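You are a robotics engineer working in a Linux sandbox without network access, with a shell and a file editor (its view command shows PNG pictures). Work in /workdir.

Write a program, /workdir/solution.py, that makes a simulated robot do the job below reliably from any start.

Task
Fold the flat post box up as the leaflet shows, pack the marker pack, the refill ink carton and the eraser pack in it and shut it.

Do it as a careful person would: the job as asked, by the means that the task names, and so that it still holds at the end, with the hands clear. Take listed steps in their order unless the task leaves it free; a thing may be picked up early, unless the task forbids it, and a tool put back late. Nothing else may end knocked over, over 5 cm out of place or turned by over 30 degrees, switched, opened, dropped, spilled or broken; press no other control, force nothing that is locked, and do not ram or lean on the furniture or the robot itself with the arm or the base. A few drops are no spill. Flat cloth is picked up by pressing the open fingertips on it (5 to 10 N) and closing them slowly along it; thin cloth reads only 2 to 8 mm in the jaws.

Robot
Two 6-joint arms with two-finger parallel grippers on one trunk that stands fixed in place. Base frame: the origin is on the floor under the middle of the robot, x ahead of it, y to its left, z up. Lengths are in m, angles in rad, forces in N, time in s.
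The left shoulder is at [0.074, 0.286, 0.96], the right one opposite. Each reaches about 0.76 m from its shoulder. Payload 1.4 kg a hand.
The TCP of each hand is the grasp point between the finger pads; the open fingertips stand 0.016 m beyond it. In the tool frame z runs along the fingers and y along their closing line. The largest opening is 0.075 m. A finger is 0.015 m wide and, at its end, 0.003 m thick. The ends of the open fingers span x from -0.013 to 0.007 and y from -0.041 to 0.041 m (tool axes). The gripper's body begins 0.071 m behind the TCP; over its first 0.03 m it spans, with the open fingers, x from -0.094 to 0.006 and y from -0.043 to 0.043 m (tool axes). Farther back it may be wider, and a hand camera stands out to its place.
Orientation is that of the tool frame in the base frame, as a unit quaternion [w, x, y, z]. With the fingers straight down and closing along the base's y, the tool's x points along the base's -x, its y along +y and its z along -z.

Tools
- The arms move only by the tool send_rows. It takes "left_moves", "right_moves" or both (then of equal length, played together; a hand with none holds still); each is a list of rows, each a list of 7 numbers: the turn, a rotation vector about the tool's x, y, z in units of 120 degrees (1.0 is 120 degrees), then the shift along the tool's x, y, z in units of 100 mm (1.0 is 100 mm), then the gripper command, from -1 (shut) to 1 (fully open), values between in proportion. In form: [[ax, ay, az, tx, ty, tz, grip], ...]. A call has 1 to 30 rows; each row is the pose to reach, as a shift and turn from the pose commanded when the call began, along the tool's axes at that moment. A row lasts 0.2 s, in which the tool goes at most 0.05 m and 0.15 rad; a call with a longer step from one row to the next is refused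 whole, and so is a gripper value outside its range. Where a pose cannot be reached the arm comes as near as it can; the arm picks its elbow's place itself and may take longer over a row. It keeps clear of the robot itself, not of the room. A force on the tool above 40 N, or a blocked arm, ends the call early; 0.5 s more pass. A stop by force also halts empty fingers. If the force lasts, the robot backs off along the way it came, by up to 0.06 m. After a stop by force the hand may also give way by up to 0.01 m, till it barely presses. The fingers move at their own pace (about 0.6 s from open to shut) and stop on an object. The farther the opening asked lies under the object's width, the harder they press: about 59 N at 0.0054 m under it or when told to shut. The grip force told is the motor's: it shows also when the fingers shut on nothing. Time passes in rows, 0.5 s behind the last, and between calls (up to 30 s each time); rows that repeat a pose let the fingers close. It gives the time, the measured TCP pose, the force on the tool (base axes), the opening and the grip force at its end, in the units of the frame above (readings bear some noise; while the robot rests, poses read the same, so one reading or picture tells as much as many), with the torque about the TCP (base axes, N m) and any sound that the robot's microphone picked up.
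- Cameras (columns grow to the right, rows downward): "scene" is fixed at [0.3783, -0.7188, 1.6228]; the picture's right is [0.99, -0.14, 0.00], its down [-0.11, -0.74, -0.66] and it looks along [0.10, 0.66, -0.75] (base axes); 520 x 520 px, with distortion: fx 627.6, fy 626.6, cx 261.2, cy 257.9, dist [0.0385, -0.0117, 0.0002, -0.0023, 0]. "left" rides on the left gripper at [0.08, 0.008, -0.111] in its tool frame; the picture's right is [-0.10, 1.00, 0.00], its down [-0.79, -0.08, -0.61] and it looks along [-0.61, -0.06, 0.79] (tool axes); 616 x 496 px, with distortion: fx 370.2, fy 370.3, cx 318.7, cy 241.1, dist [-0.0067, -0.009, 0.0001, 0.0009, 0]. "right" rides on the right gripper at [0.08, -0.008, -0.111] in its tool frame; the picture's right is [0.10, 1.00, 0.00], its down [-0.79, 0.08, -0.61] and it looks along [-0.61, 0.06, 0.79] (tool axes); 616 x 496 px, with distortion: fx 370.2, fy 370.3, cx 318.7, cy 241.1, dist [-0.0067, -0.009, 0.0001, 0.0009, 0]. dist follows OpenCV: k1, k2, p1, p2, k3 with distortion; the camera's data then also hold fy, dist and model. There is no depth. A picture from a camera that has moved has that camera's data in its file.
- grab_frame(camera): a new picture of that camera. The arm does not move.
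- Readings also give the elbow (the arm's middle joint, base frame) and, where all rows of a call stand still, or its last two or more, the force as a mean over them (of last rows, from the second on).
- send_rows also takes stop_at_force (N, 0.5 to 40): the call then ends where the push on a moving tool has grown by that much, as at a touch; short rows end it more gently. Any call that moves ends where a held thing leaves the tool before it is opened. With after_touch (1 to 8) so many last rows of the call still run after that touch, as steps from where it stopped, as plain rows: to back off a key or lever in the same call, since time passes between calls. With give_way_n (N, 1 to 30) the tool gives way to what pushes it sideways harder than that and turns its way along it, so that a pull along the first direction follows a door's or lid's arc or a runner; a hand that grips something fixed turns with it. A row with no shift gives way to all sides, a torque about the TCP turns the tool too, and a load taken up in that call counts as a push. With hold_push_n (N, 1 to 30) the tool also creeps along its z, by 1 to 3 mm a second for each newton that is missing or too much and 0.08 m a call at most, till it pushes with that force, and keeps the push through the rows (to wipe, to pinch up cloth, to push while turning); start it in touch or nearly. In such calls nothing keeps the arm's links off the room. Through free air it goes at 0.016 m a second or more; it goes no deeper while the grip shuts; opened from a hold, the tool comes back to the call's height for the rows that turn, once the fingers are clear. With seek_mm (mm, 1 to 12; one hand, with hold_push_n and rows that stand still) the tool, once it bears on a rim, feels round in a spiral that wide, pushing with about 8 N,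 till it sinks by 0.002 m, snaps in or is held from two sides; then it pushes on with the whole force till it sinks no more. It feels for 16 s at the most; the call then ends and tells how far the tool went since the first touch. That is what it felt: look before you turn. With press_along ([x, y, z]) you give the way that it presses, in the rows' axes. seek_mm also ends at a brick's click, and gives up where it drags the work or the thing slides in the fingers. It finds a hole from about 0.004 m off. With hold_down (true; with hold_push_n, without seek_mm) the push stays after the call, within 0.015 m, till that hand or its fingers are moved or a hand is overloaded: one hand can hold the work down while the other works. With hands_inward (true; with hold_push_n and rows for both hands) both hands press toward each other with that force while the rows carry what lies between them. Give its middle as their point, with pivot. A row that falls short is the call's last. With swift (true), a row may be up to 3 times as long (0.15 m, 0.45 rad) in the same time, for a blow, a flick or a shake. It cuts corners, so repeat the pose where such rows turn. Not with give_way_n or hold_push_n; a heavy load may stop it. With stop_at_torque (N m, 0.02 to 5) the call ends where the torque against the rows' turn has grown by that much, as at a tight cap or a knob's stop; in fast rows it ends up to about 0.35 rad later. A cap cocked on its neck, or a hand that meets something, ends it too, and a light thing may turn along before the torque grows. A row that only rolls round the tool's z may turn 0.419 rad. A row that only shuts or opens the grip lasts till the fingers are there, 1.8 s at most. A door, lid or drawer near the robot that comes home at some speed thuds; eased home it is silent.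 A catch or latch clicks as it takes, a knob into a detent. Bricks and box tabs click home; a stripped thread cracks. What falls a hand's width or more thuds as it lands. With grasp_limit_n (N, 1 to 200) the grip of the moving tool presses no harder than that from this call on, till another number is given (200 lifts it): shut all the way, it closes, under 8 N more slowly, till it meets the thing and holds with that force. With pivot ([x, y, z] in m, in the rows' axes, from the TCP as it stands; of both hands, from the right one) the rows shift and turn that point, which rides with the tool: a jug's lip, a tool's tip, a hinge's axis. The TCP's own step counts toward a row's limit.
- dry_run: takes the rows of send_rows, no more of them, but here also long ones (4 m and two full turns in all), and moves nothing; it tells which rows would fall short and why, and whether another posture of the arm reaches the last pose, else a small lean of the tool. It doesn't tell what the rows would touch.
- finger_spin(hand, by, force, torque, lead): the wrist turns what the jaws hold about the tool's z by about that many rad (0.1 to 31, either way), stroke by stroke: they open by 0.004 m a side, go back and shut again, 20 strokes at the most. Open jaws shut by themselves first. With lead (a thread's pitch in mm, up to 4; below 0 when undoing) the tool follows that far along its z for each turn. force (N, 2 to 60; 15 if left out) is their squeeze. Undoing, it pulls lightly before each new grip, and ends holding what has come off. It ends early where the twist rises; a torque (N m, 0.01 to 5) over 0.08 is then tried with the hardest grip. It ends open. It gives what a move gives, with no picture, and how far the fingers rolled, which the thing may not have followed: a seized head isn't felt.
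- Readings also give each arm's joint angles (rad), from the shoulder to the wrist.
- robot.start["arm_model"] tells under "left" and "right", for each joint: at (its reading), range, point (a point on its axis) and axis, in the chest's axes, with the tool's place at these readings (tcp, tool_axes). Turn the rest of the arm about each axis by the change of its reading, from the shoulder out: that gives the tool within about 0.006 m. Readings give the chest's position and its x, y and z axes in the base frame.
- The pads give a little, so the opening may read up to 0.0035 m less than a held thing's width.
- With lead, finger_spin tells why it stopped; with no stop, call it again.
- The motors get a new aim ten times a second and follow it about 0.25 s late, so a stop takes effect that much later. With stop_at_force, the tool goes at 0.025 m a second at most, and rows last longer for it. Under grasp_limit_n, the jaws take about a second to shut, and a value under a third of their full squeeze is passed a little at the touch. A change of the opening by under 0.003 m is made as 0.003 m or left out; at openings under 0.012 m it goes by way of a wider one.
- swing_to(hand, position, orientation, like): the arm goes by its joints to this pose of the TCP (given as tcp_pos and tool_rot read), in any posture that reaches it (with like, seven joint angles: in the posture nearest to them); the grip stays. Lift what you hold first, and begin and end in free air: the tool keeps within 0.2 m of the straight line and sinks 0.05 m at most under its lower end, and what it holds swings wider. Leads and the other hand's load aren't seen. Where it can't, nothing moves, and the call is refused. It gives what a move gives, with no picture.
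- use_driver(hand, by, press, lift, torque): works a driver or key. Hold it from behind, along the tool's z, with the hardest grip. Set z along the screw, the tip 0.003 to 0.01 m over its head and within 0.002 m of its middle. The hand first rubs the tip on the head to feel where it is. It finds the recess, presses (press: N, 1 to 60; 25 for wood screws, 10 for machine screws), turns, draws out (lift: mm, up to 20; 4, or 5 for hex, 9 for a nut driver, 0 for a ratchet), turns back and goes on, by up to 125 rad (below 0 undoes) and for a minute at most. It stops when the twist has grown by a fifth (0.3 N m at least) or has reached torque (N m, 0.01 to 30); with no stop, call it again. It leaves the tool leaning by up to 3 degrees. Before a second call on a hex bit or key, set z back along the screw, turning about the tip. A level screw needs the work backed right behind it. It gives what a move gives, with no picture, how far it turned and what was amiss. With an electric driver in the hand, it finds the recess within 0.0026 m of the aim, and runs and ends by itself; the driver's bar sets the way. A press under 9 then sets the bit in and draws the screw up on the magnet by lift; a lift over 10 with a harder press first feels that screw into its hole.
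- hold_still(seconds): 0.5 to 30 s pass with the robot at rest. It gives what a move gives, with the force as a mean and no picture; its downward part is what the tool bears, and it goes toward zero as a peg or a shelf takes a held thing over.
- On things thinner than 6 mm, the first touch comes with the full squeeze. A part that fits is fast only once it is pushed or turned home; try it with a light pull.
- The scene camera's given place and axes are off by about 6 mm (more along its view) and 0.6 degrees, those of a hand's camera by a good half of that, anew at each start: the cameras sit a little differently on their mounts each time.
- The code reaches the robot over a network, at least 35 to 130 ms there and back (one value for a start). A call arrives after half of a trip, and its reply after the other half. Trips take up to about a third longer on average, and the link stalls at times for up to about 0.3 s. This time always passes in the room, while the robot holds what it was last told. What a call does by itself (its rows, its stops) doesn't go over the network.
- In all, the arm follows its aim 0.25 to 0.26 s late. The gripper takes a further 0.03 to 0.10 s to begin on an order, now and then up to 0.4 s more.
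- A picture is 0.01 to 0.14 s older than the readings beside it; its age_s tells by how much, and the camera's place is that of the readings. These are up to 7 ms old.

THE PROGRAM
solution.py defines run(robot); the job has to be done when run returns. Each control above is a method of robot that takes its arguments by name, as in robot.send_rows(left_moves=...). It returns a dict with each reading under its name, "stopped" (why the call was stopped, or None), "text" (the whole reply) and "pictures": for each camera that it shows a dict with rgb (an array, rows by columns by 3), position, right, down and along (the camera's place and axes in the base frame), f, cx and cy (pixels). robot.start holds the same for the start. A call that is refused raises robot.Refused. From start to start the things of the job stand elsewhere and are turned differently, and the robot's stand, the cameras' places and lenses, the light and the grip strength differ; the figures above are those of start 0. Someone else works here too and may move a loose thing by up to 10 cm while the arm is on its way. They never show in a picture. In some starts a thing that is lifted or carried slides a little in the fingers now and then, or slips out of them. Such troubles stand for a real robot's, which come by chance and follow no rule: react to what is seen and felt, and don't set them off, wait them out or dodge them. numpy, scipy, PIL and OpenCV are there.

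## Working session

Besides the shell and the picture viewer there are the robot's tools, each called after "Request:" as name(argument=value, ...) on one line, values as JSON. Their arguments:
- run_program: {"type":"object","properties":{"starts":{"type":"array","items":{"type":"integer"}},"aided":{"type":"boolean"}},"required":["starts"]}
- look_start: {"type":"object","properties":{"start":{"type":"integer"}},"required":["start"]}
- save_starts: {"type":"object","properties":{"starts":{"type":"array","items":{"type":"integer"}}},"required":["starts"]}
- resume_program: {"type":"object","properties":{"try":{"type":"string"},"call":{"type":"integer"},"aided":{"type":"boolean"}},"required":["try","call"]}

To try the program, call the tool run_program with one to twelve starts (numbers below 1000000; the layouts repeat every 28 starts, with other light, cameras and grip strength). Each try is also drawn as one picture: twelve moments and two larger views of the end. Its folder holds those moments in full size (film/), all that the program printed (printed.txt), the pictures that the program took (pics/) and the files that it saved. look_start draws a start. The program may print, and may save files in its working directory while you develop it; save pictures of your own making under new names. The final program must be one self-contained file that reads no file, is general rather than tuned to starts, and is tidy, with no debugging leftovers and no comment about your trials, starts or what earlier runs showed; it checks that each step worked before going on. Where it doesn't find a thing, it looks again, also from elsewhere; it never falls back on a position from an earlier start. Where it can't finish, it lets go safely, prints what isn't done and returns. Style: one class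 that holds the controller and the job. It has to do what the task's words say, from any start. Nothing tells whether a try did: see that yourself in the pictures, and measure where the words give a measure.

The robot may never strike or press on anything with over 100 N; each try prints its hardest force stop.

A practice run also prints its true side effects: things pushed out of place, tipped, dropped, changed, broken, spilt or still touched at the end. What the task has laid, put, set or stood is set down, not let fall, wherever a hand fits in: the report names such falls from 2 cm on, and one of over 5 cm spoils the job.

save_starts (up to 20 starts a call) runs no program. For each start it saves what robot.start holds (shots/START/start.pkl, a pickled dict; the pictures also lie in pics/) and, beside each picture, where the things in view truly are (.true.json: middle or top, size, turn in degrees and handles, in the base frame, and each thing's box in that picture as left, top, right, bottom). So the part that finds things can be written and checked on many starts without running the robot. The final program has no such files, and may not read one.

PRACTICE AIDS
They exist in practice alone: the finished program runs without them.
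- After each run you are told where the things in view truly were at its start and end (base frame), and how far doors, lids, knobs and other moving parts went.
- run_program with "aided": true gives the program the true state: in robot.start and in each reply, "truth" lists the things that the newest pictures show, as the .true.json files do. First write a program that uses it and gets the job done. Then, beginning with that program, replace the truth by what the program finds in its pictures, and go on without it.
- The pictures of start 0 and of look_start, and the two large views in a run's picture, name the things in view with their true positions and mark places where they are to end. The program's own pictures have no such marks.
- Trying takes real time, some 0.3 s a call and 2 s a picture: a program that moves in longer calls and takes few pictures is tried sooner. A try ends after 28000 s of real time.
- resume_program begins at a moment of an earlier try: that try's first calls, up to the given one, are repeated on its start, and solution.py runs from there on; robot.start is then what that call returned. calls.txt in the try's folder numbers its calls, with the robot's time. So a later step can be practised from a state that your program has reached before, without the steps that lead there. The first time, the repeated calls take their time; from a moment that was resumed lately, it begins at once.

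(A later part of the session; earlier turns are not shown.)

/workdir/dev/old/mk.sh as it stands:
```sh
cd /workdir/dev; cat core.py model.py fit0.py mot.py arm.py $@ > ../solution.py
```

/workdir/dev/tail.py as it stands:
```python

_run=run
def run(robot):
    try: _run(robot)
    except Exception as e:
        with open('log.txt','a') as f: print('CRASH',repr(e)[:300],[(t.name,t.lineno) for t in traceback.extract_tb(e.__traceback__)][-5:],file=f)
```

```bash
cd /workdir; ls; wc -l src/* dev/*; cat dev/dbg.py; cat dev/mk.sh
```

```text
bak
dev
pics
runs
shots
solution.py
src
start0
v
     332 src/a_geometry.py
     154 src/a_paths.py
     235 src/b_control.py
     183 src/c_vision.py
     184 src/c_zplan.py
      81 src/d_fold.py
      91 dev/dbg.py
      20 dev/ed.py
       1 dev/lg.sh
      21 dev/lib.py
       1 dev/mk.sh
      39 dev/mock.py
       0 dev/old
   41559 dev/ortho.npy
      46 dev/ortho.py
      14 dev/show.py
      15 dev/t2.py
       6 dev/t3.py
      12 dev/t4.py
       6 dev/t5.py
       6 dev/tail.py
       6 dev/x.py
      14 dev/y.py
      17 dev/y_front.py
      16 dev/y_roll.py
   43059 total

import pickle, copy, glob, time
np.set_printoptions(precision=1, suppress=True, linewidth=200)
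TN={'inner wall':'inner','wall top':'top','front wall':'front','back wall':'back','left lid wing':'left wing','right lid wing':'right wing','lid flap':'flap'}
SH=lambda n:''.join(w[0] for w in n.split()) if ' ' in n else n
def true_state(truth):
    T={TN.get(t['name'][14:],t['name'][14:]):t for t in truth if t['name'].startswith('flat post box')}; ang={k:t['now'] for k,t in T.items() if k in HINGES}
    if '' not in T: return None,ang
    b=T['']; PP=panel_poses([ang.get(h,0) for h in HINGES]); A=[[0,0,1.4]]; Q=[np.array(b['centre'])*1000]
    for k in ang:
        if 'ear' not in k and 'wing' not in k and all(h in ang for h in HINGES if carries(h,k)): A.append(apply(PP[NAMES.index(k)],PANELS[k][1])); Q.append(np.array(T[k]['pivot'])*1000)
    A,Q=np.array(A),np.array(Q); a,q=A-A.mean(0),Q-Q.mean(0); y=np.radians(b['yaw']+90)
    yaw=np.degrees(np.arctan2((a[:,0]*q[:,1]-a[:,1]*q[:,0]).sum()+3000*np.sin(y),(a[:,:2]*q[:,:2]).sum()+3000*np.cos(y))); p=Q.mean(0)-rot(UP,yaw)@A.mean(0); ang['tilt']=b['tilt']
    return np.array([p[0],p[1],yaw]),ang
class Tap:
    """counts calls, keeps the truth"""
    def __init__(s,robot,b): s.r=robot; s.b=b; s.start=robot.start; s.Refused=getattr(robot,'Refused',KeyError)
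    def __getattr__(s,k):
        def f(**a):
            r=getattr(s.r,k)(**a); s.b.n+=1; s.b.took(r)
            ex=[l[:110] for l in r.get('text','').split('\n') if l and (not l.startswith(('left','right','chest','time:')) or 'reach' in l)]
            if k_ok(k) and ex: s.b.log('  ##',s.b.n,ex)
            return r
        k_ok=lambda k:k!='grab_frame'
        return f
class Dev(BoxPacker):
    wordy=False; clicks=0; told={}; cheat=False; quiet=False
    def __init__(s,robot):
        s.n=0; s.tp=None; s.ta={}; s.truth=None; s.f=open('log.txt','w'); s.rec=open('rec.pkl','wb'); s.sf=open('state.pkl','wb'); st=robot.start
        if st['time']>0.5:
            s.robot=Tap(robot,s); s.reading=st
            for f in sorted(glob.glob('/workdir/runs/*/state.pkl'))[::-1]:
                S=[x for x in loadall(f) if 'q' in x and abs(x['time']-st['time'])<8 and max(np.abs(s.read_joints(h)-x['q'][h]).max() for h in SIDE)<.006]
                if S: x=min(S[::-1],key=lambda x:round(abs(x['time']-st['time']),1)); s.__dict__.update(x['vars']); s.n=len([l for l in open(f[:-9]+'calls.txt') if float(l.split()[1])<=st['time']+.01]) if 'pictures' in st else s.n; s.log('resumed',f[14:-10],s.n); s.upgrade(); break
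            else: raise Exception('NO STATE')
        else: BoxPacker.__init__(s,Tap(robot,s))
        s.took(st)
    def upgrade(s):
        if 'extra' not in s.__dict__: s.extra={h:np.zeros(6) for h in SIDE}
        if s.hold is None: s.helper=None
        elif isinstance(s.hold[0],str): s.helper,s.hold=s.hold[0],Hold((*s.hold[1],CARD),s.hold[2],20,0)
    def vars(s): return {k:v for k,v in s.__dict__.items() if k not in('robot','reading','f','rec','sf','truth')}
    def mark(s): pickle.dump(dict(time=s.reading['time'],q={h:s.read_joints(h) for h in SIDE},vars=s.vars()),s.sf); s.sf.flush()
    def log(s,*a): print(*a,file=s.f,flush=True)
    def took(s,r):
        if r.get('truth'):
            s.truth=r['truth']; p,a=true_state(r['truth']); s.ta.update(a); s.fresh=a
            if p is not None: s.tp=p
    def play(s,tracks):
        r=BoxPacker.play(s,tracks); s.mark(); return r
    def grab(s,camera):
        p=BoxPacker.grab(s,camera); q=dict(p); q['rgb']=cv2.imencode('.png',p['rgb'])[1]
        pickle.dump(dict(n=s.n,pic=q,truth=s.truth,vars=s.vars(),reading={k:v for k,v in s.reading.items() if k not in('pictures','arm_model','truth')}),s.rec); s.rec.flush(); return p
    def fit(s,p):
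        sd0=np.sqrt(np.diag(s.doubt))[FOLDS]; s.match=0; ok=BoxPacker.fit(s,p); sd=np.sqrt(np.diag(s.doubt))[FOLDS]; fr=getattr(s,'fresh',{})
        e=s.state[PLACE]-s.tp if s.tp is not None else s.state[PLACE].copy(); e[2]=wrap(e[2])
        txt=' '.join('%s=%.0f%s%s'%(SH(h),s.angle(h),'?' if d>4 else '','(%.0f)'%fr[h] if h in fr else '') for h,d0,d in zip(HINGES,sd0,sd) if d0>4 or abs(s.angle(h)-fr.get(h,s.angle(h)))>5)
        if not s.quiet or not ok or txt or np.abs(e).max()>3: s.log(s.n,'look',p['camera'][0],'%.2f'%s.match,'' if ok else 'FAILED',e,txt)
        if s.cheat:
            for h in HINGES:
                if h in fr and abs(s.angle(h)-fr[h])>4: s.expect(h,fr[h],1)
            if np.abs(e).max()>4: s.expect_place(1,s.tp)
        s.mark(); return ok
    def tell(s,tag='',*hands,cam='scene'):
        if not isinstance(tag,str) and not s.wordy: return
        if cam: s.grab(cam)
        o=[]
        for h in hands: o+=[h[0],apply(inv(on_table(*s.tp))@s.box@s.tool(h),[0,0,TIP]),'F',(np.array(s.reading[h+'_force'])@s.box[:3,:3]).round().astype(int),'w%.0f/%.0fN'%(s.opening(h),s.reading[h+'_grip_force'])]
        s.log(s.n,tag,*o,s.tp.round(),' '.join('%s=%.0f'%(SH(k),v) for k,v in s.ta.items() if abs(v-s.told.get(k,0))>1.5)); s.told=dict(s.ta)
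def loadall(f):
    out=[]; f=open(f,'rb')
    while 1:
        try: out.append(pickle.load(f))
        except Exception: return out
def begin(robot,edge=290,leaflet=760):
    b=Dev(robot); b.cheat=True; b.quiet=True
    if b.n==0:
        G=np.dstack(np.meshgrid(*[np.arange(n) for n in MAP_SIZE],indexing='ij'))*CELL+MAP_CORNER
        m=[t for t in b.truth if t['name'] in('marker pack','eraser pack')]; c=np.mean([t['centre'] for t in m],0)[:2]*1000
        d=np.linalg.norm(np.maximum(np.abs((G-c)@rot(UP,m[0]['yaw'])[:2,:2])-[105,135],0),axis=-1); tall=np.maximum(leaflet-G[...,0],0)
        b.ground=np.dstack([G[...,0]-edge,np.minimum(d,tall),tall])
        b.expect_place(8,b.tp); [b.look(c) for c in ('scene','left')]
    return b
def stage(b,names,ways,do):
    names=list(names)
    while names:
        W=[ways(n) for n in names]; name,hand,st=b.prepare(sum(W,[]),W); b.log(b.n,'==',name); do(name,hand,st); names.remove(name)
def steps(b,h,tag,path,cam='scene',each=False):
    for p in ([[w] for w in path] if each else [path]): b.move({h:p}); b.tell(tag,h,cam=cam)
import builtins, traceback
Hold.__new__.__defaults__=(0,); Hold.__module__='builtins'; builtins.Hold=Hold
cd /workdir; cat src/*.py dev/dbg.py dev/$1 dev/tail.py > solution.pywc: dev/old: Is a directory
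```

```bash
cd /workdir; cat src/a_geometry.py src/a_paths.py
```

```text
"""Folds a flat post box, packs three goods in it and shuts it.

Lengths are in mm, hinge angles in degrees, joint angles in rad and forces in N. The box frame
has its origin on the table under the middle of the base: u runs toward the lid, v to the left.
"""
import re
from collections import namedtuple
from itertools import product

import cv2
import numpy as np
from scipy.optimize import least_squares
from scipy.spatial.transform import Rotation

U, V, UP = np.eye(3)
TABLE = 740.0


# ---------------------------------------------------------------- rigid motions

def unit(v):
    return v / np.linalg.norm(v, axis=-1, keepdims=True)


def dot(a, b):
    return (a * b).sum(-1)


def rot(axis, degrees=1.0):
    return cv2.Rodrigues(np.asarray(axis, float) * np.radians(degrees))[0]


def turn_of(R):
    """Rotation vector in degrees."""
    return np.degrees(Rotation.from_matrix(R[:3, :3]).as_rotvec())


def pose(R=np.eye(3), p=(0, 0, 0)):
    T = np.eye(4)
    T[:3, :3], T[:3, 3] = R, p
    return T


def inv(T):
    return pose(T[:3, :3].T, -T[:3, :3].T @ T[:3, 3])


def apply(T, points):
    return np.asarray(points, float) @ T[:3, :3].T + T[:3, 3]


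def about(point, axis, degrees):
    """Turns round a line; degrees may be an array."""
    angle, X = np.radians(degrees)[..., None, None], np.zeros((4, 4))
    X[:3, :3] = [[0, -axis[2], axis[1]], [axis[2], 0, -axis[0]], [-axis[1], axis[0], 0]]
    X[:3, 3] = -X[:3, :3] @ point
    return np.eye(4) + np.sin(angle) * X + (1 - np.cos(angle)) * (X @ X)


def blend(A, B, share):
    return pose(A[:3, :3] @ rot(turn_of(inv(A) @ B), share), A[:3, 3] + (B - A)[:3, 3] * share)


def on_table(x, y, heading):
    T = about(UP, UP, heading)
    T[..., 0, 3], T[..., 1, 3], T[..., 2, 3] = x, y, TABLE
    return T


def wrap(degrees):
    return (degrees + 180) % 360 - 180


# ---------------------------------------------------------------- the arms

SIDE = {"left": 1, "right": -1}
OTHER = {"left": "right", "right": "left"}
LOWEST = np.array([-2.58, -1.536, 0.035, -1.536, 0.035, -2.059])
HIGHEST = np.array([3.02, 2.059, 3.054, 1.536, 3.107, 2.059])
PARKED = np.array([-0.85, 0.15, 1.65, 1.2, 1.57, 0.0])
STIFFNESS = np.array([75, 75, 75, 36, 15, 11]) * 1000.0  # N mm / rad
DEAD_BAND = np.array([4.4, 16, 8.5, 10, 10.5, 7.5]) / 1000  # friction, as joint lag
DROOP = np.array([0, 2.5, 1, 0, 0, 0]) / 1000
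OPEN = 75.0
TIP = 16.0  # the fingertips lie this far beyond the TCP
TOE, HEEL = 7.0, -6.0  # ends of the flat fingertip along the tool's x
FINGER = np.array([(-31, 0, -19), (HEEL, 0, TIP), (TOE, 0, TIP), (TOE, 2.7, TIP), (TOE, 7.5, -11),
                   (TOE, 21.7, -45)])  # outline as the hand's own camera sees it
FINGER_BALLS = np.array([(0, 0, 2, 14), (-15, 0, -24, 24), (-55, 0, -48, 26), (-8, 0, -52, 24),
                         (-84, 0, -52, 18)], float)
BODY_BALLS = np.array([(-20, 0, -82, 40), (-68, 0, -82, 40), (-44, 0, -122, 33), (-44, 0, -166, 40),
                       (85, 0, -120, 22), (35, 0, -115, 14)], float)
LINK_RADII = np.array([38, 45, 42, 42, 48, 55, 45], float)
PLATFORM = np.array([(-20, 0, 878), (150, 400, 25)], float)  # middle and half size


def solve(hand, T, offsets=0.0):
    """Joint angles for tool poses, their distance from the limits, and points along the links."""
    s, x, z = SIDE[hand], T[..., :3, 0], T[..., :3, 2]
    base, upper, fore = np.array([60, 300 * s, 960.0]), 264.0, 252.24
    wrist = T[..., :3, 3] - 166.3 * z - 44 * x
    out = unit((wrist - base) * [1, 1, 0])

    def ray(angle):
        return out * np.sin(angle)[..., None] + UP * np.cos(angle)[..., None]

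    pitch = np.arctan2(-z[..., 2], dot(z, out))
    far = dot(wrist - base, out) - 20 - 74 * np.cos(pitch)
    high = wrist[..., 2] - base[2] + 74 * np.sin(pitch)
    span = np.hypot(far, high)
    lift = np.arctan2(far, high) - np.arccos(
        np.clip((upper ** 2 + span ** 2 - fore ** 2) / (2 * upper * span), -1, 1))
    bend = np.arccos(np.clip((span ** 2 - upper ** 2 - fore ** 2) / (2 * upper * fore), -1, 1))
    slope = lift + bend + 0.24017 - np.pi / 2
    q = np.stack([-s * np.arctan2(out[..., 1], out[..., 0]), lift, bend + 0.24017, pitch - slope,
                  np.pi / 2 + s * np.arcsin(np.clip(dot(z, np.cross(UP, out)), -1, 1)),
                  -s * np.arctan2(dot(np.cross(x, ray(pitch)), z), -dot(x, ray(pitch)))], -1)
    margin = np.minimum(np.minimum(q - offsets - LOWEST, HIGHEST - q + offsets).min(-1),
                        (upper + fore - 6 - span) / 180)
    elbow, joint = base + 20 * out + upper * ray(lift), wrist - 74 * ray(pitch + np.pi / 2)
    forearm = [joint + (elbow + 60 * ray(slope) - joint) * f for f in (0, 0.25, 0.5, 0.75)]
    links = [wrist + 60 * ray(pitch), *forearm, elbow, elbow - upper / 2 * ray(lift)]
    return q, margin, np.stack(links, -2)


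def forward(hand, q):
    """Tool poses and Jacobians at these joint angles."""
    s, T, lines = SIDE[hand], np.eye(4), []
    places = [(60, 960), (80, 960), (80, 1224), (325, 1284), (399, 1284), (434.3, 1284)]
    angles = np.moveaxis(np.degrees(q) - [0, 0, 90, 0, 90, 0], -1, 0)
    for (x, z), axis, angle in zip(places, (-s * UP, V, V, V, s * UP, -s * U), angles):
        T = T @ about((x, 300 * s, z), axis, angle)
        lines.append([T @ (x, 300 * s, z, 1), T @ (*axis, 0)])
    points, axes = np.moveaxis(lines, 0, -2)[..., :3]
    T = T @ pose(rot(V, 90), (565.3, 300 * s, 1240))
    return T, np.swapaxes(np.concatenate([np.cross(axes, T[..., None, :3, 3] - points), axes], -1), -1, -2)


def led(hand, T, force):
    """The poses that have to be commanded for the fingertips to exert these forces."""
    q = solve(hand, T)[0]
    return forward(hand, q + (force[..., None] * forward(hand, q)[1][..., :3, :]).sum(-2) / STIFFNESS)[0]


def arm_balls(hand, T, opening, offsets=0.0):
    """Joint margin and balls (x, y, z, radius) that cover the fingers, the hand and the arm."""
    _, margin, links = solve(hand, T, offsets)
    half = np.array([0, opening / 2, 0, 0])
    local = np.vstack([FINGER_BALLS + half, FINGER_BALLS - half, BODY_BALLS])
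    middles = np.einsum("...ij,nj->...ni", T[..., :3, :3], local[:, :3]) + T[..., None, :3, 3]
    middles = np.concatenate([middles, links], -2)
    radii = np.broadcast_to(np.r_[local[:, 3], LINK_RADII], middles.shape[:-1])
    return margin, np.concatenate([middles, radii[..., None]], -1)


def gap(a, b):
    """Smallest distance between two sets of balls."""
    a, b = a[..., :, None, :], b[..., None, :, :]
    apart = np.linalg.norm(a[..., :3] - b[..., :3], axis=-1) - a[..., 3] - b[..., 3]
    return apart.min((-1, -2), initial=1000)


def stance(heading=0.0, pitch=0.0, lean=0.0):
    """Tool axes: fingers down and closing across the heading, then pointing ahead by pitch and
    to the left by lean."""
    return rot(UP, heading) @ rot(U, lean) @ rot(V, 180 - pitch)


def aim(R, point, opening, force=(0, 0, 0), at=None, lead=0.0):
    """A waypoint: the middle between the fingertips (or a spot that much nearer to their toes) is
    at the point and exerts the force, there or at another point."""
    T = pose(R, point - R @ [lead, 0, TIP])
    return T, np.r_[opening, force, np.cross((point if at is None else at) - T[:3, 3], force)]


def lowest(R):
    """Where the fingertip is lowest, between heel and toe."""
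    return np.clip(-60 * R[2, 0], HEEL / 2, TOE)


def shifted(waypoint, shift=(0, 0, 0), opening=None):
    """The same waypoint moved along, without its force."""
    T, effort = waypoint
    return pose(p=shift) @ T, np.r_[effort[0] if opening is None else opening, np.zeros(6)]


# ---------------------------------------------------------------- the box

CARD = 2.8


def cut_blank():
    """Name -> parent, point on the hinge, hinge axis and flat outline of each panel."""
    def mirror(points):
        return [(u, -v) for u, v in points[::-1]]

    def strip(parent, u, axis, *half):
        return parent, np.array([u, 0, CARD / 2]), axis, [*half, *mirror(half)]

    panels = {"base": strip(None, 0, V, (61.6, 91.5), (-61.6, 91.5)),
              "front": strip("base", -61.6, V, (-61.6, 92.8), (-109.6, 92.8)),
              "top": strip("front", -109.6, V, (-109.6, 89.2), (-116.5, 89.2)),
              "inner": strip("top", -116.5, V, (-116.5, 89.2), (-163.7, 86.3)),
              "back": strip("base", 61.6, -V, (109.6, 92), (61.6, 92)),
              "lid": strip("back", 109.6, -V, (222.8, 87.5), (109.6, 87.5)),
              "flap": strip("lid", 222.8, -V, (262.8, 71), (222.8, 82.5))}
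    side = [(58.2, 91.5), (58.2, 139.8), (-58.3, 139.8), (-58.3, 91.5)]
    front_ear = [(-58.3, 94.6), (-58.3, 138.3), (-99.5, 138.3), (-119.3, 127.5), (-119.3, 94.6)]
    back_ear = [(113.5, 94.6), (113.5, 127.5), (94.5, 138.3), (58.2, 138.3), (58.2, 94.6)]
    wing = [(215.7, 87.5), (201, 127.6), (158, 127.6), (135, 114), (122, 103), (117.3, 95.5),
            (115.3, 87.5)]
    for which, s in SIDE.items():
        for name, parent, u, v, axis, outline in (
                ("side", "base", 0, 91.5, s * U, side),
                ("front ear", which + " side", -58.3, 91.5, V, front_ear),
                ("back ear", which + " side", 58.2, 91.5, -V, back_ear),
                ("wing", "lid", 175, 86.8, s * U, wing)):
            panels[f"{which} {name}"] = (parent, np.array([u, v * s, CARD / 2]), axis,
                                         outline if s > 0 else mirror(outline))
    return panels


PANELS = cut_blank()
NAMES = list(PANELS)
HINGES = NAMES[1:]


def carries(hinge, panel):
    return panel is not None and (panel == hinge or carries(hinge, PANELS[panel][0]))


CARRIED = np.array([[carries(hinge, panel) for hinge in HINGES] for panel in NAMES])


def sample_edges():
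    """Rows of panel number, u, v, outward direction and 'is a cut' along all edges of the blank."""
    def ring(points):
        return list(zip(points, points[1:] + points[:1]))

    edges = []
    for name, (_, _, _, outline) in PANELS.items():
        creases = [PANELS[h][1:3] for h in HINGES if name in (h, PANELS[h][0])]
        for a, b in ring(outline):
            cut = not any(max(abs(np.cross([*end, 0] - point, axis)[2]) for end in (a, b)) < 1
                          for point, axis in creases)
            if name == "inner" and cut and a[0] == b[0]:
                edges += [(name, (a[0] - tab, v), (a[0] - tab, w), True) for v, w, tab in (
                    (86, 68, 0), (65, 35, 2.7), (32, -32, 0), (-35, -65, 2.7), (-68, -86, 0))]
            else:
                edges.append((name, a, b, cut))
    for v, w in ((32, 68.7), (-68.7, -32)):
        slot = [(-58.3, v), (-58.3, w), (-53.3, w), (-53.3, v)]
        edges += [("base", a, b, True) for a, b in ring(slot)]
    rows = []
    for name, a, b, cut in edges:
        way = np.subtract(b, a)
        count = max(1, int(np.linalg.norm(way) / 4))
        rows += [(NAMES.index(name), *(a + way * f), unit(way)[1], -unit(way)[0], cut)
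                 for f in (np.arange(count) + 0.5) / count]
    return np.array(rows)


EDGES = sample_edges()


def panel_poses(angles):
    """Poses of all panels in the box frame."""
    poses = {"base": np.eye(4)}
    for name, angle in zip(HINGES, angles):
        parent, point, axis, _ = PANELS[name]
        poses[name] = poses[parent] @ about(point, axis, angle)
    return np.array(list(poses.values()))


def visible_cuts(poses, eye):
    """Points on the cut edges that the eye sees, the edges' directions, the outward directions
    and the panel numbers."""
    rows = EDGES[EDGES[:, 5] > 0]
    panel = rows[:, 0].astype(int)
    eyes = np.array([apply(inv(T), eye) for T in poses])
    face = np.where(eyes[panel, 2] > CARD / 2, CARD, 0)
    points = np.einsum("nij,nj->ni", poses[panel, :3], np.c_[rows[:, 1:3], face, np.ones(len(rows))])
    outward = np.einsum("nij,nj->ni", poses[panel, :3, :2], rows[:, 3:5])
    seen = np.ones(len(rows), bool)
    for i, name in enumerate(NAMES):
        local, corners = apply(inv(poses[i]), points), np.array(PANELS[name][3], float)
        normals = unit(np.roll(corners, -1, 0) - corners)[:, ::-1] * [1, -1]
        for z in (0, CARD):
            share = (z - local[:, 2]) / (eyes[i, 2] - local[:, 2] + 1e-9)
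            hit = local[:, :2] + share[:, None] * (eyes[i, :2] - local[:, :2])
            inside = (hit @ normals.T - dot(corners, normals)).max(1) < 0.5
            seen &= ~(inside & (share > 0.004) & (share < 1) & (panel != i))
    along = np.cross(poses[panel, :3, 2], outward)
    return points[seen], along[seen], outward[seen], panel[seen]


# ---------------------------------------------------------------- pictures

def told_pose(picture):
    a, _, b = np.linalg.svd(np.column_stack([picture[k] for k in ("right", "down", "along")]))
    return pose(a @ b, np.array(picture["position"]) * 1000)


def project(picture, camera, points):
    """Pixels of points; far outside the picture for points that the camera can't see."""
    local = apply(inv(camera), points)
    depth = np.maximum(local[..., 2], 1)
    x, y = local[..., 0] / depth + 100 * (depth < 20), local[..., 1] / depth
    k1, k2, p1, p2, _ = picture["dist"]
    r2 = np.minimum(x * x + y * y, 2)
    gain = 1 + k1 * r2 + k2 * r2 * r2 + 2 * np.clip(p1 * y + p2 * x, -0.1, 0.1)
    return np.stack([(x * gain + p2 * r2) * picture["f"] + picture["cx"],
                     (y * gain + p1 * r2) * picture["fy"] + picture["cy"]], -1)


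def sample(image, pixels):
    """Values of an image at a grid of pixels; zero outside."""
    return cv2.remap(image, np.clip(pixels, -9, 9999).astype("f4"), None, cv2.INTER_LINEAR)


def edge_normals(picture, camera, points, along):
    pixels = project(picture, camera, points)
    return pixels, unit(project(picture, camera, points + along) - pixels + 1e-9)[:, ::-1] * [1, -1]


def edge_strength(inside, outside):
    """How much two sets of features (see BoxPacker.features) look like the rim of a card face."""
    step = np.linalg.norm(inside[..., :3] - outside[..., :3], axis=-1)
    weight = np.minimum(inside[..., 4], outside[..., 4])
    return step * weight * (1 - 0.5 * outside[..., 3] * (outside[..., 0] > inside[..., 0]))



# ---------------------------------------------------------------- strokes of the hands
# Each function gives named lists of waypoints in the box frame for tool axes R.

# One way to do a step; holds are the ways in which the other hand may keep the blank still meanwhile.
Way = namedtuple("Way", "name hand strokes cost holds", defaults=(0.0, ()))
Hold = namedtuple("Hold", "point R force opening")
HOVER = 55.0
LAST = {"front": "inner", "back": "flap"}  # the panels that end these two chains
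# How far a panel is bent, the force that this takes at its edge, and the push that prises it up.
CREASES = {"side": (158, 5, 16), "wing": (163, 5, 15), "front": (98, 3, 12), "back": (98, 1.6, 9), "flap": (178, 8, 0)}
COUNTER = 0.3  # share of a push that the holding hand leans against
PACE = {"prise": 4, "enter": 4, "hold": 9, "bend": 8, "roll": 8, "release": 16}  # mm a row
PRESSING = [stance(heading, pitch, lean) for heading in range(0, 360, 30)
            for pitch, lean in ((0, 0), (30, 0), (0, 25), (0, -25), (25, 25), (25, -25))]


def press_holds(points, force):
    return [Hold((*point[:2], CARD), R, force, 0) for point in points for R in PRESSING]


def grip_holds(points, force, heading=0):
    return [Hold(point, stance(heading + flip, pitch), force, 36)
            for point in points for flip in (0, 180) for pitch in (-25, 0, 20, 40)]


FRONT_GRIPS = grip_holds([(-58, v, 28) for v in (-55, 0, 55)], 8, 90)


def key_poses(strokes):
    """A few of the poses that the strokes pass through, the forces there, and the widest opening."""
    path = sum(strokes.values(), [])
    keys = [(shifted(path[0], UP * HOVER)[0], np.zeros(3))]
    for T, effort in path:
        if all(np.abs(T - key)[:3].max(0) @ [40, 40, 40, 1] + 3 * np.abs(effort[1:4] - force).max() > 22 for key, force in keys):
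            keys.append((T, effort[1:4]))
    return *map(np.array, zip(*keys)), max(effort[0] for _, effort in path)


def hinge_line(name, along):
    """A point on the hinge of a flat panel, the hinge's axis, the way out and how far the edge is."""
    _, point, axis, _ = PANELS[name]
    out, outline = np.cross(UP, axis), PANELS[LAST.get(name, name)][3]
    return point + along * np.abs(axis), axis, out, dot(outline - point[:2], out[:2]).max()


def holding(point, R, force, opening):
    """Takes a standing wall between the fingers, or sets them on the card if they are shut, and presses down."""
    def at(height, opening, force=0):
        return aim(R, point + height * UP, opening, -UP * force, lead=lowest(R))

    return {"hold": [at(3, opening), at(3, 0)] + [at(0, 0)] * (3 if opening else 1) + [at(0, 0, force)],
            "release": [at(0, 0), at(2, opening), at(4, opening), at(6, opening), at(60, opening)]}


def swinging(which, end, R, now, over=163):
    """Pinches an ear and turns it round its corner, nearly up to its side."""
    away, inward, start = (-U if end == "front" else U), -SIDE[which] * V, max(now, 26)

    def turned(angle, opening, height=31):
        Q, turn = (rot(np.cross(away, inward), a) for a in (angle, max(angle, start)))
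        return aim(turn @ R, 58.3 * away - 91.5 * inward + Q @ away * 46 + height * UP, opening, lead=lowest(R))

    return {"grip": [turned(now + 3, 60), turned(start, 16), turned(start, 0), turned(start, 0)],
            "swing": [turned(angle, 0) for angle in np.linspace(start, over, 12)] + [turned(over, 0)],
            "release": [turned(angle, 0) for angle in np.linspace(over, 90, 5)]
            + [turned(90, 24), turned(90, 24), turned(90, 24, 75)]}


def on_panel(name, point, **angles):
    """Where a point of the flat blank is when the hinges have these angles."""
    return apply(panel_poses([angles.get(hinge, 0) for hinge in HINGES])[NAMES.index(name)], point)


def with_finger(R, side, point, opening, force=(0, 0, 0)):
    """A waypoint with the tip of the finger that lies toward that side at the point."""
    across = R[:, 1] * np.sign(R[:, 1] @ side)
    return aim(R, point - across * opening / 2, opening, force, np.asarray(point), lowest(R))


def bending(name, along, R, now):
    """A finger's pad pushes against the edge of a panel, lifts it, gets behind it and bends it so
    far over that it springs back to upright. The edge has to be off the table for that: a panel
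    that lies flat is first prised up by friction, till its crease gives."""
    hinge, axis, out, length = hinge_line(name, along)
    over, force, push = CREASES[name.split()[-1]]
    gap = length * np.sin(np.radians(np.clip(now, 0, 90)))

    def at(angle, force=(0, 0, 0), drop=0.0, outside=0.0):
        point = hinge + rot(axis, angle) @ (out * length - UP * CARD / 2) - drop * rot(axis, max(angle, 80)) @ out
        lean = np.interp(angle, (30, 90), (11 if gap < 4 else 16, 0))
        return with_finger(rot(axis, -lean) @ R, out, point + out * outside, np.interp(angle, (30, 90), (44, 34)), force)

    def behind(angle, share=1.0):
        way = rot(axis, angle) @ (UP - out * np.interp(angle, (10, 30, 90), (2, 1, 0.15)))
        return at(angle, way * force * share, np.interp(angle, (35, 65, 95, 130), (min(gap, 15), 15, 15, 12)))

    def land(push):
        return [at(0, drop=-5, outside=7), at(0, -4 * UP, outside=7), at(0, -(4 + push / 4) * UP - push * out)]

    strokes = {"prise": land(push)} if gap < 4 else {}
    strokes["enter"] = land(2.5 * force) if gap < 16 else [
        at(now, drop=-5, outside=14), at(now, drop=15, outside=14), at(now, drop=15)]
    strokes["bend"] = [behind(angle) for angle in (30, 50, 70, 90, 110, 128, 145, 162) if now + 4 < angle < over - 8] + [behind(over)]
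    rest = max(over - 80, 35)
    strokes["release"] = [behind(over - 25, 0.5), behind(over - 50, 0.2), at(rest, drop=10, outside=4),
                          shifted(at(rest, outside=4), 40 * UP)]
    return strokes


def pulling(along, R, back, lid, flap):
    """Pinches the flap of the raised lid, keeps it upright while it lays the lid down, and presses it flat."""
    def held(share, slope, opening=0, reach=26):
        hinge = on_panel("lid", (222.8, along, CARD / 2), back=back * share, lid=lid * share)
        return aim(rot(-V, np.clip(slope - 90, -35, 25)) @ R, hinge + rot(-V, slope) @ U * reach, opening,
                   -4 * UP * (share < 1), lead=lowest(R))

    start, rest = back + lid + flap, bending("flap", along, R, 120)
    return {"grip": [held(1, start, 50, 55), held(1, start, 50), held(1, start, 16), held(1, start), held(1, start)],
            "pull": [held(share, 112 + (start - 112) * share) for share in np.linspace(1, 0, 7)],
            "bend": rest["bend"], "release": rest["release"]}


def shutting(along, R, back, lid):
    """The shut fingers lift the lid by its front corner, then push low on it, so that the back wall
    stands up before the lid comes down."""
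    def at(back, lid, far, force=0.0, shift=(0, 0, 0)):
        Q = rot(V, np.interp(back + lid, (110, 170), (30, 5))) @ R
        point = on_panel("lid", (109.6 + far, along, 0), back=back, lid=lid) + shift
        return aim(Q, point, 0, rot(-V, back + lid) @ (UP + U * (0.3 if far < 100 else -0.5)) * force, lead=lowest(Q))

    return {"enter": [at(back, lid, 113, shift=(16, 0, 10)), at(back, lid, 113, shift=(10, 0, -14)),
                      at(back, lid, 113, 1, (-4, 0, -14))],
            "raise": [at(max(back, 18), max(lid, 22), 113, 2, (-4, 0, -14)), at(70, 25, 45, 3), at(90, 30, 45, 5), at(90, 52, 45, 5)],
            "lower": [at(90, 70, 45, 5), at(90, 80, 45, 6), at(90, 90, 45, 8)],
            "press": [at(90, 90, 95, 6), at(90, 90, 95, 20)],
            "release": [at(90, 90, 95, 0, (0, 0, height)) for height in (3, 60)]}


def rolling(along, R, now):
    """The back of one finger pushes the upper half of the front wall over and down; the other
    finger backs the wall, and the jaws squeeze both halves together."""
    def behind(front, over, opening, force=0, shift=(0, 0, 0)):
        point = on_panel("inner", (-154, along, 0), front=front, top=0.55 * over, inner=0.45 * over)
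        return with_finger(R, U, point + shift, opening, rot(V, front + over) @ UP * force)

    wall = np.array([-58, along, 14])
    return {"enter": [behind(*now, 60, shift=(-24, 0, 20)), behind(*now, 60, shift=(-24, 0, 0))],
            "roll": [behind(*now, 60, shift=(-6, 0, 0)), behind(70, now[1] + 8, 60, 3, (-4, 0, 0))]
            + [behind(90, over, 70, 6) for over in (20, 45, 70, 95, 118) if over > now[1] + 15]
            + [behind(90, 147, 34, 6), behind(90, 165, 22, 3)] + [aim(R, wall, 0, -4 * UP, lead=lowest(R))] * 3,
            "release": holding(wall, R, 0, 30)["release"]}
```

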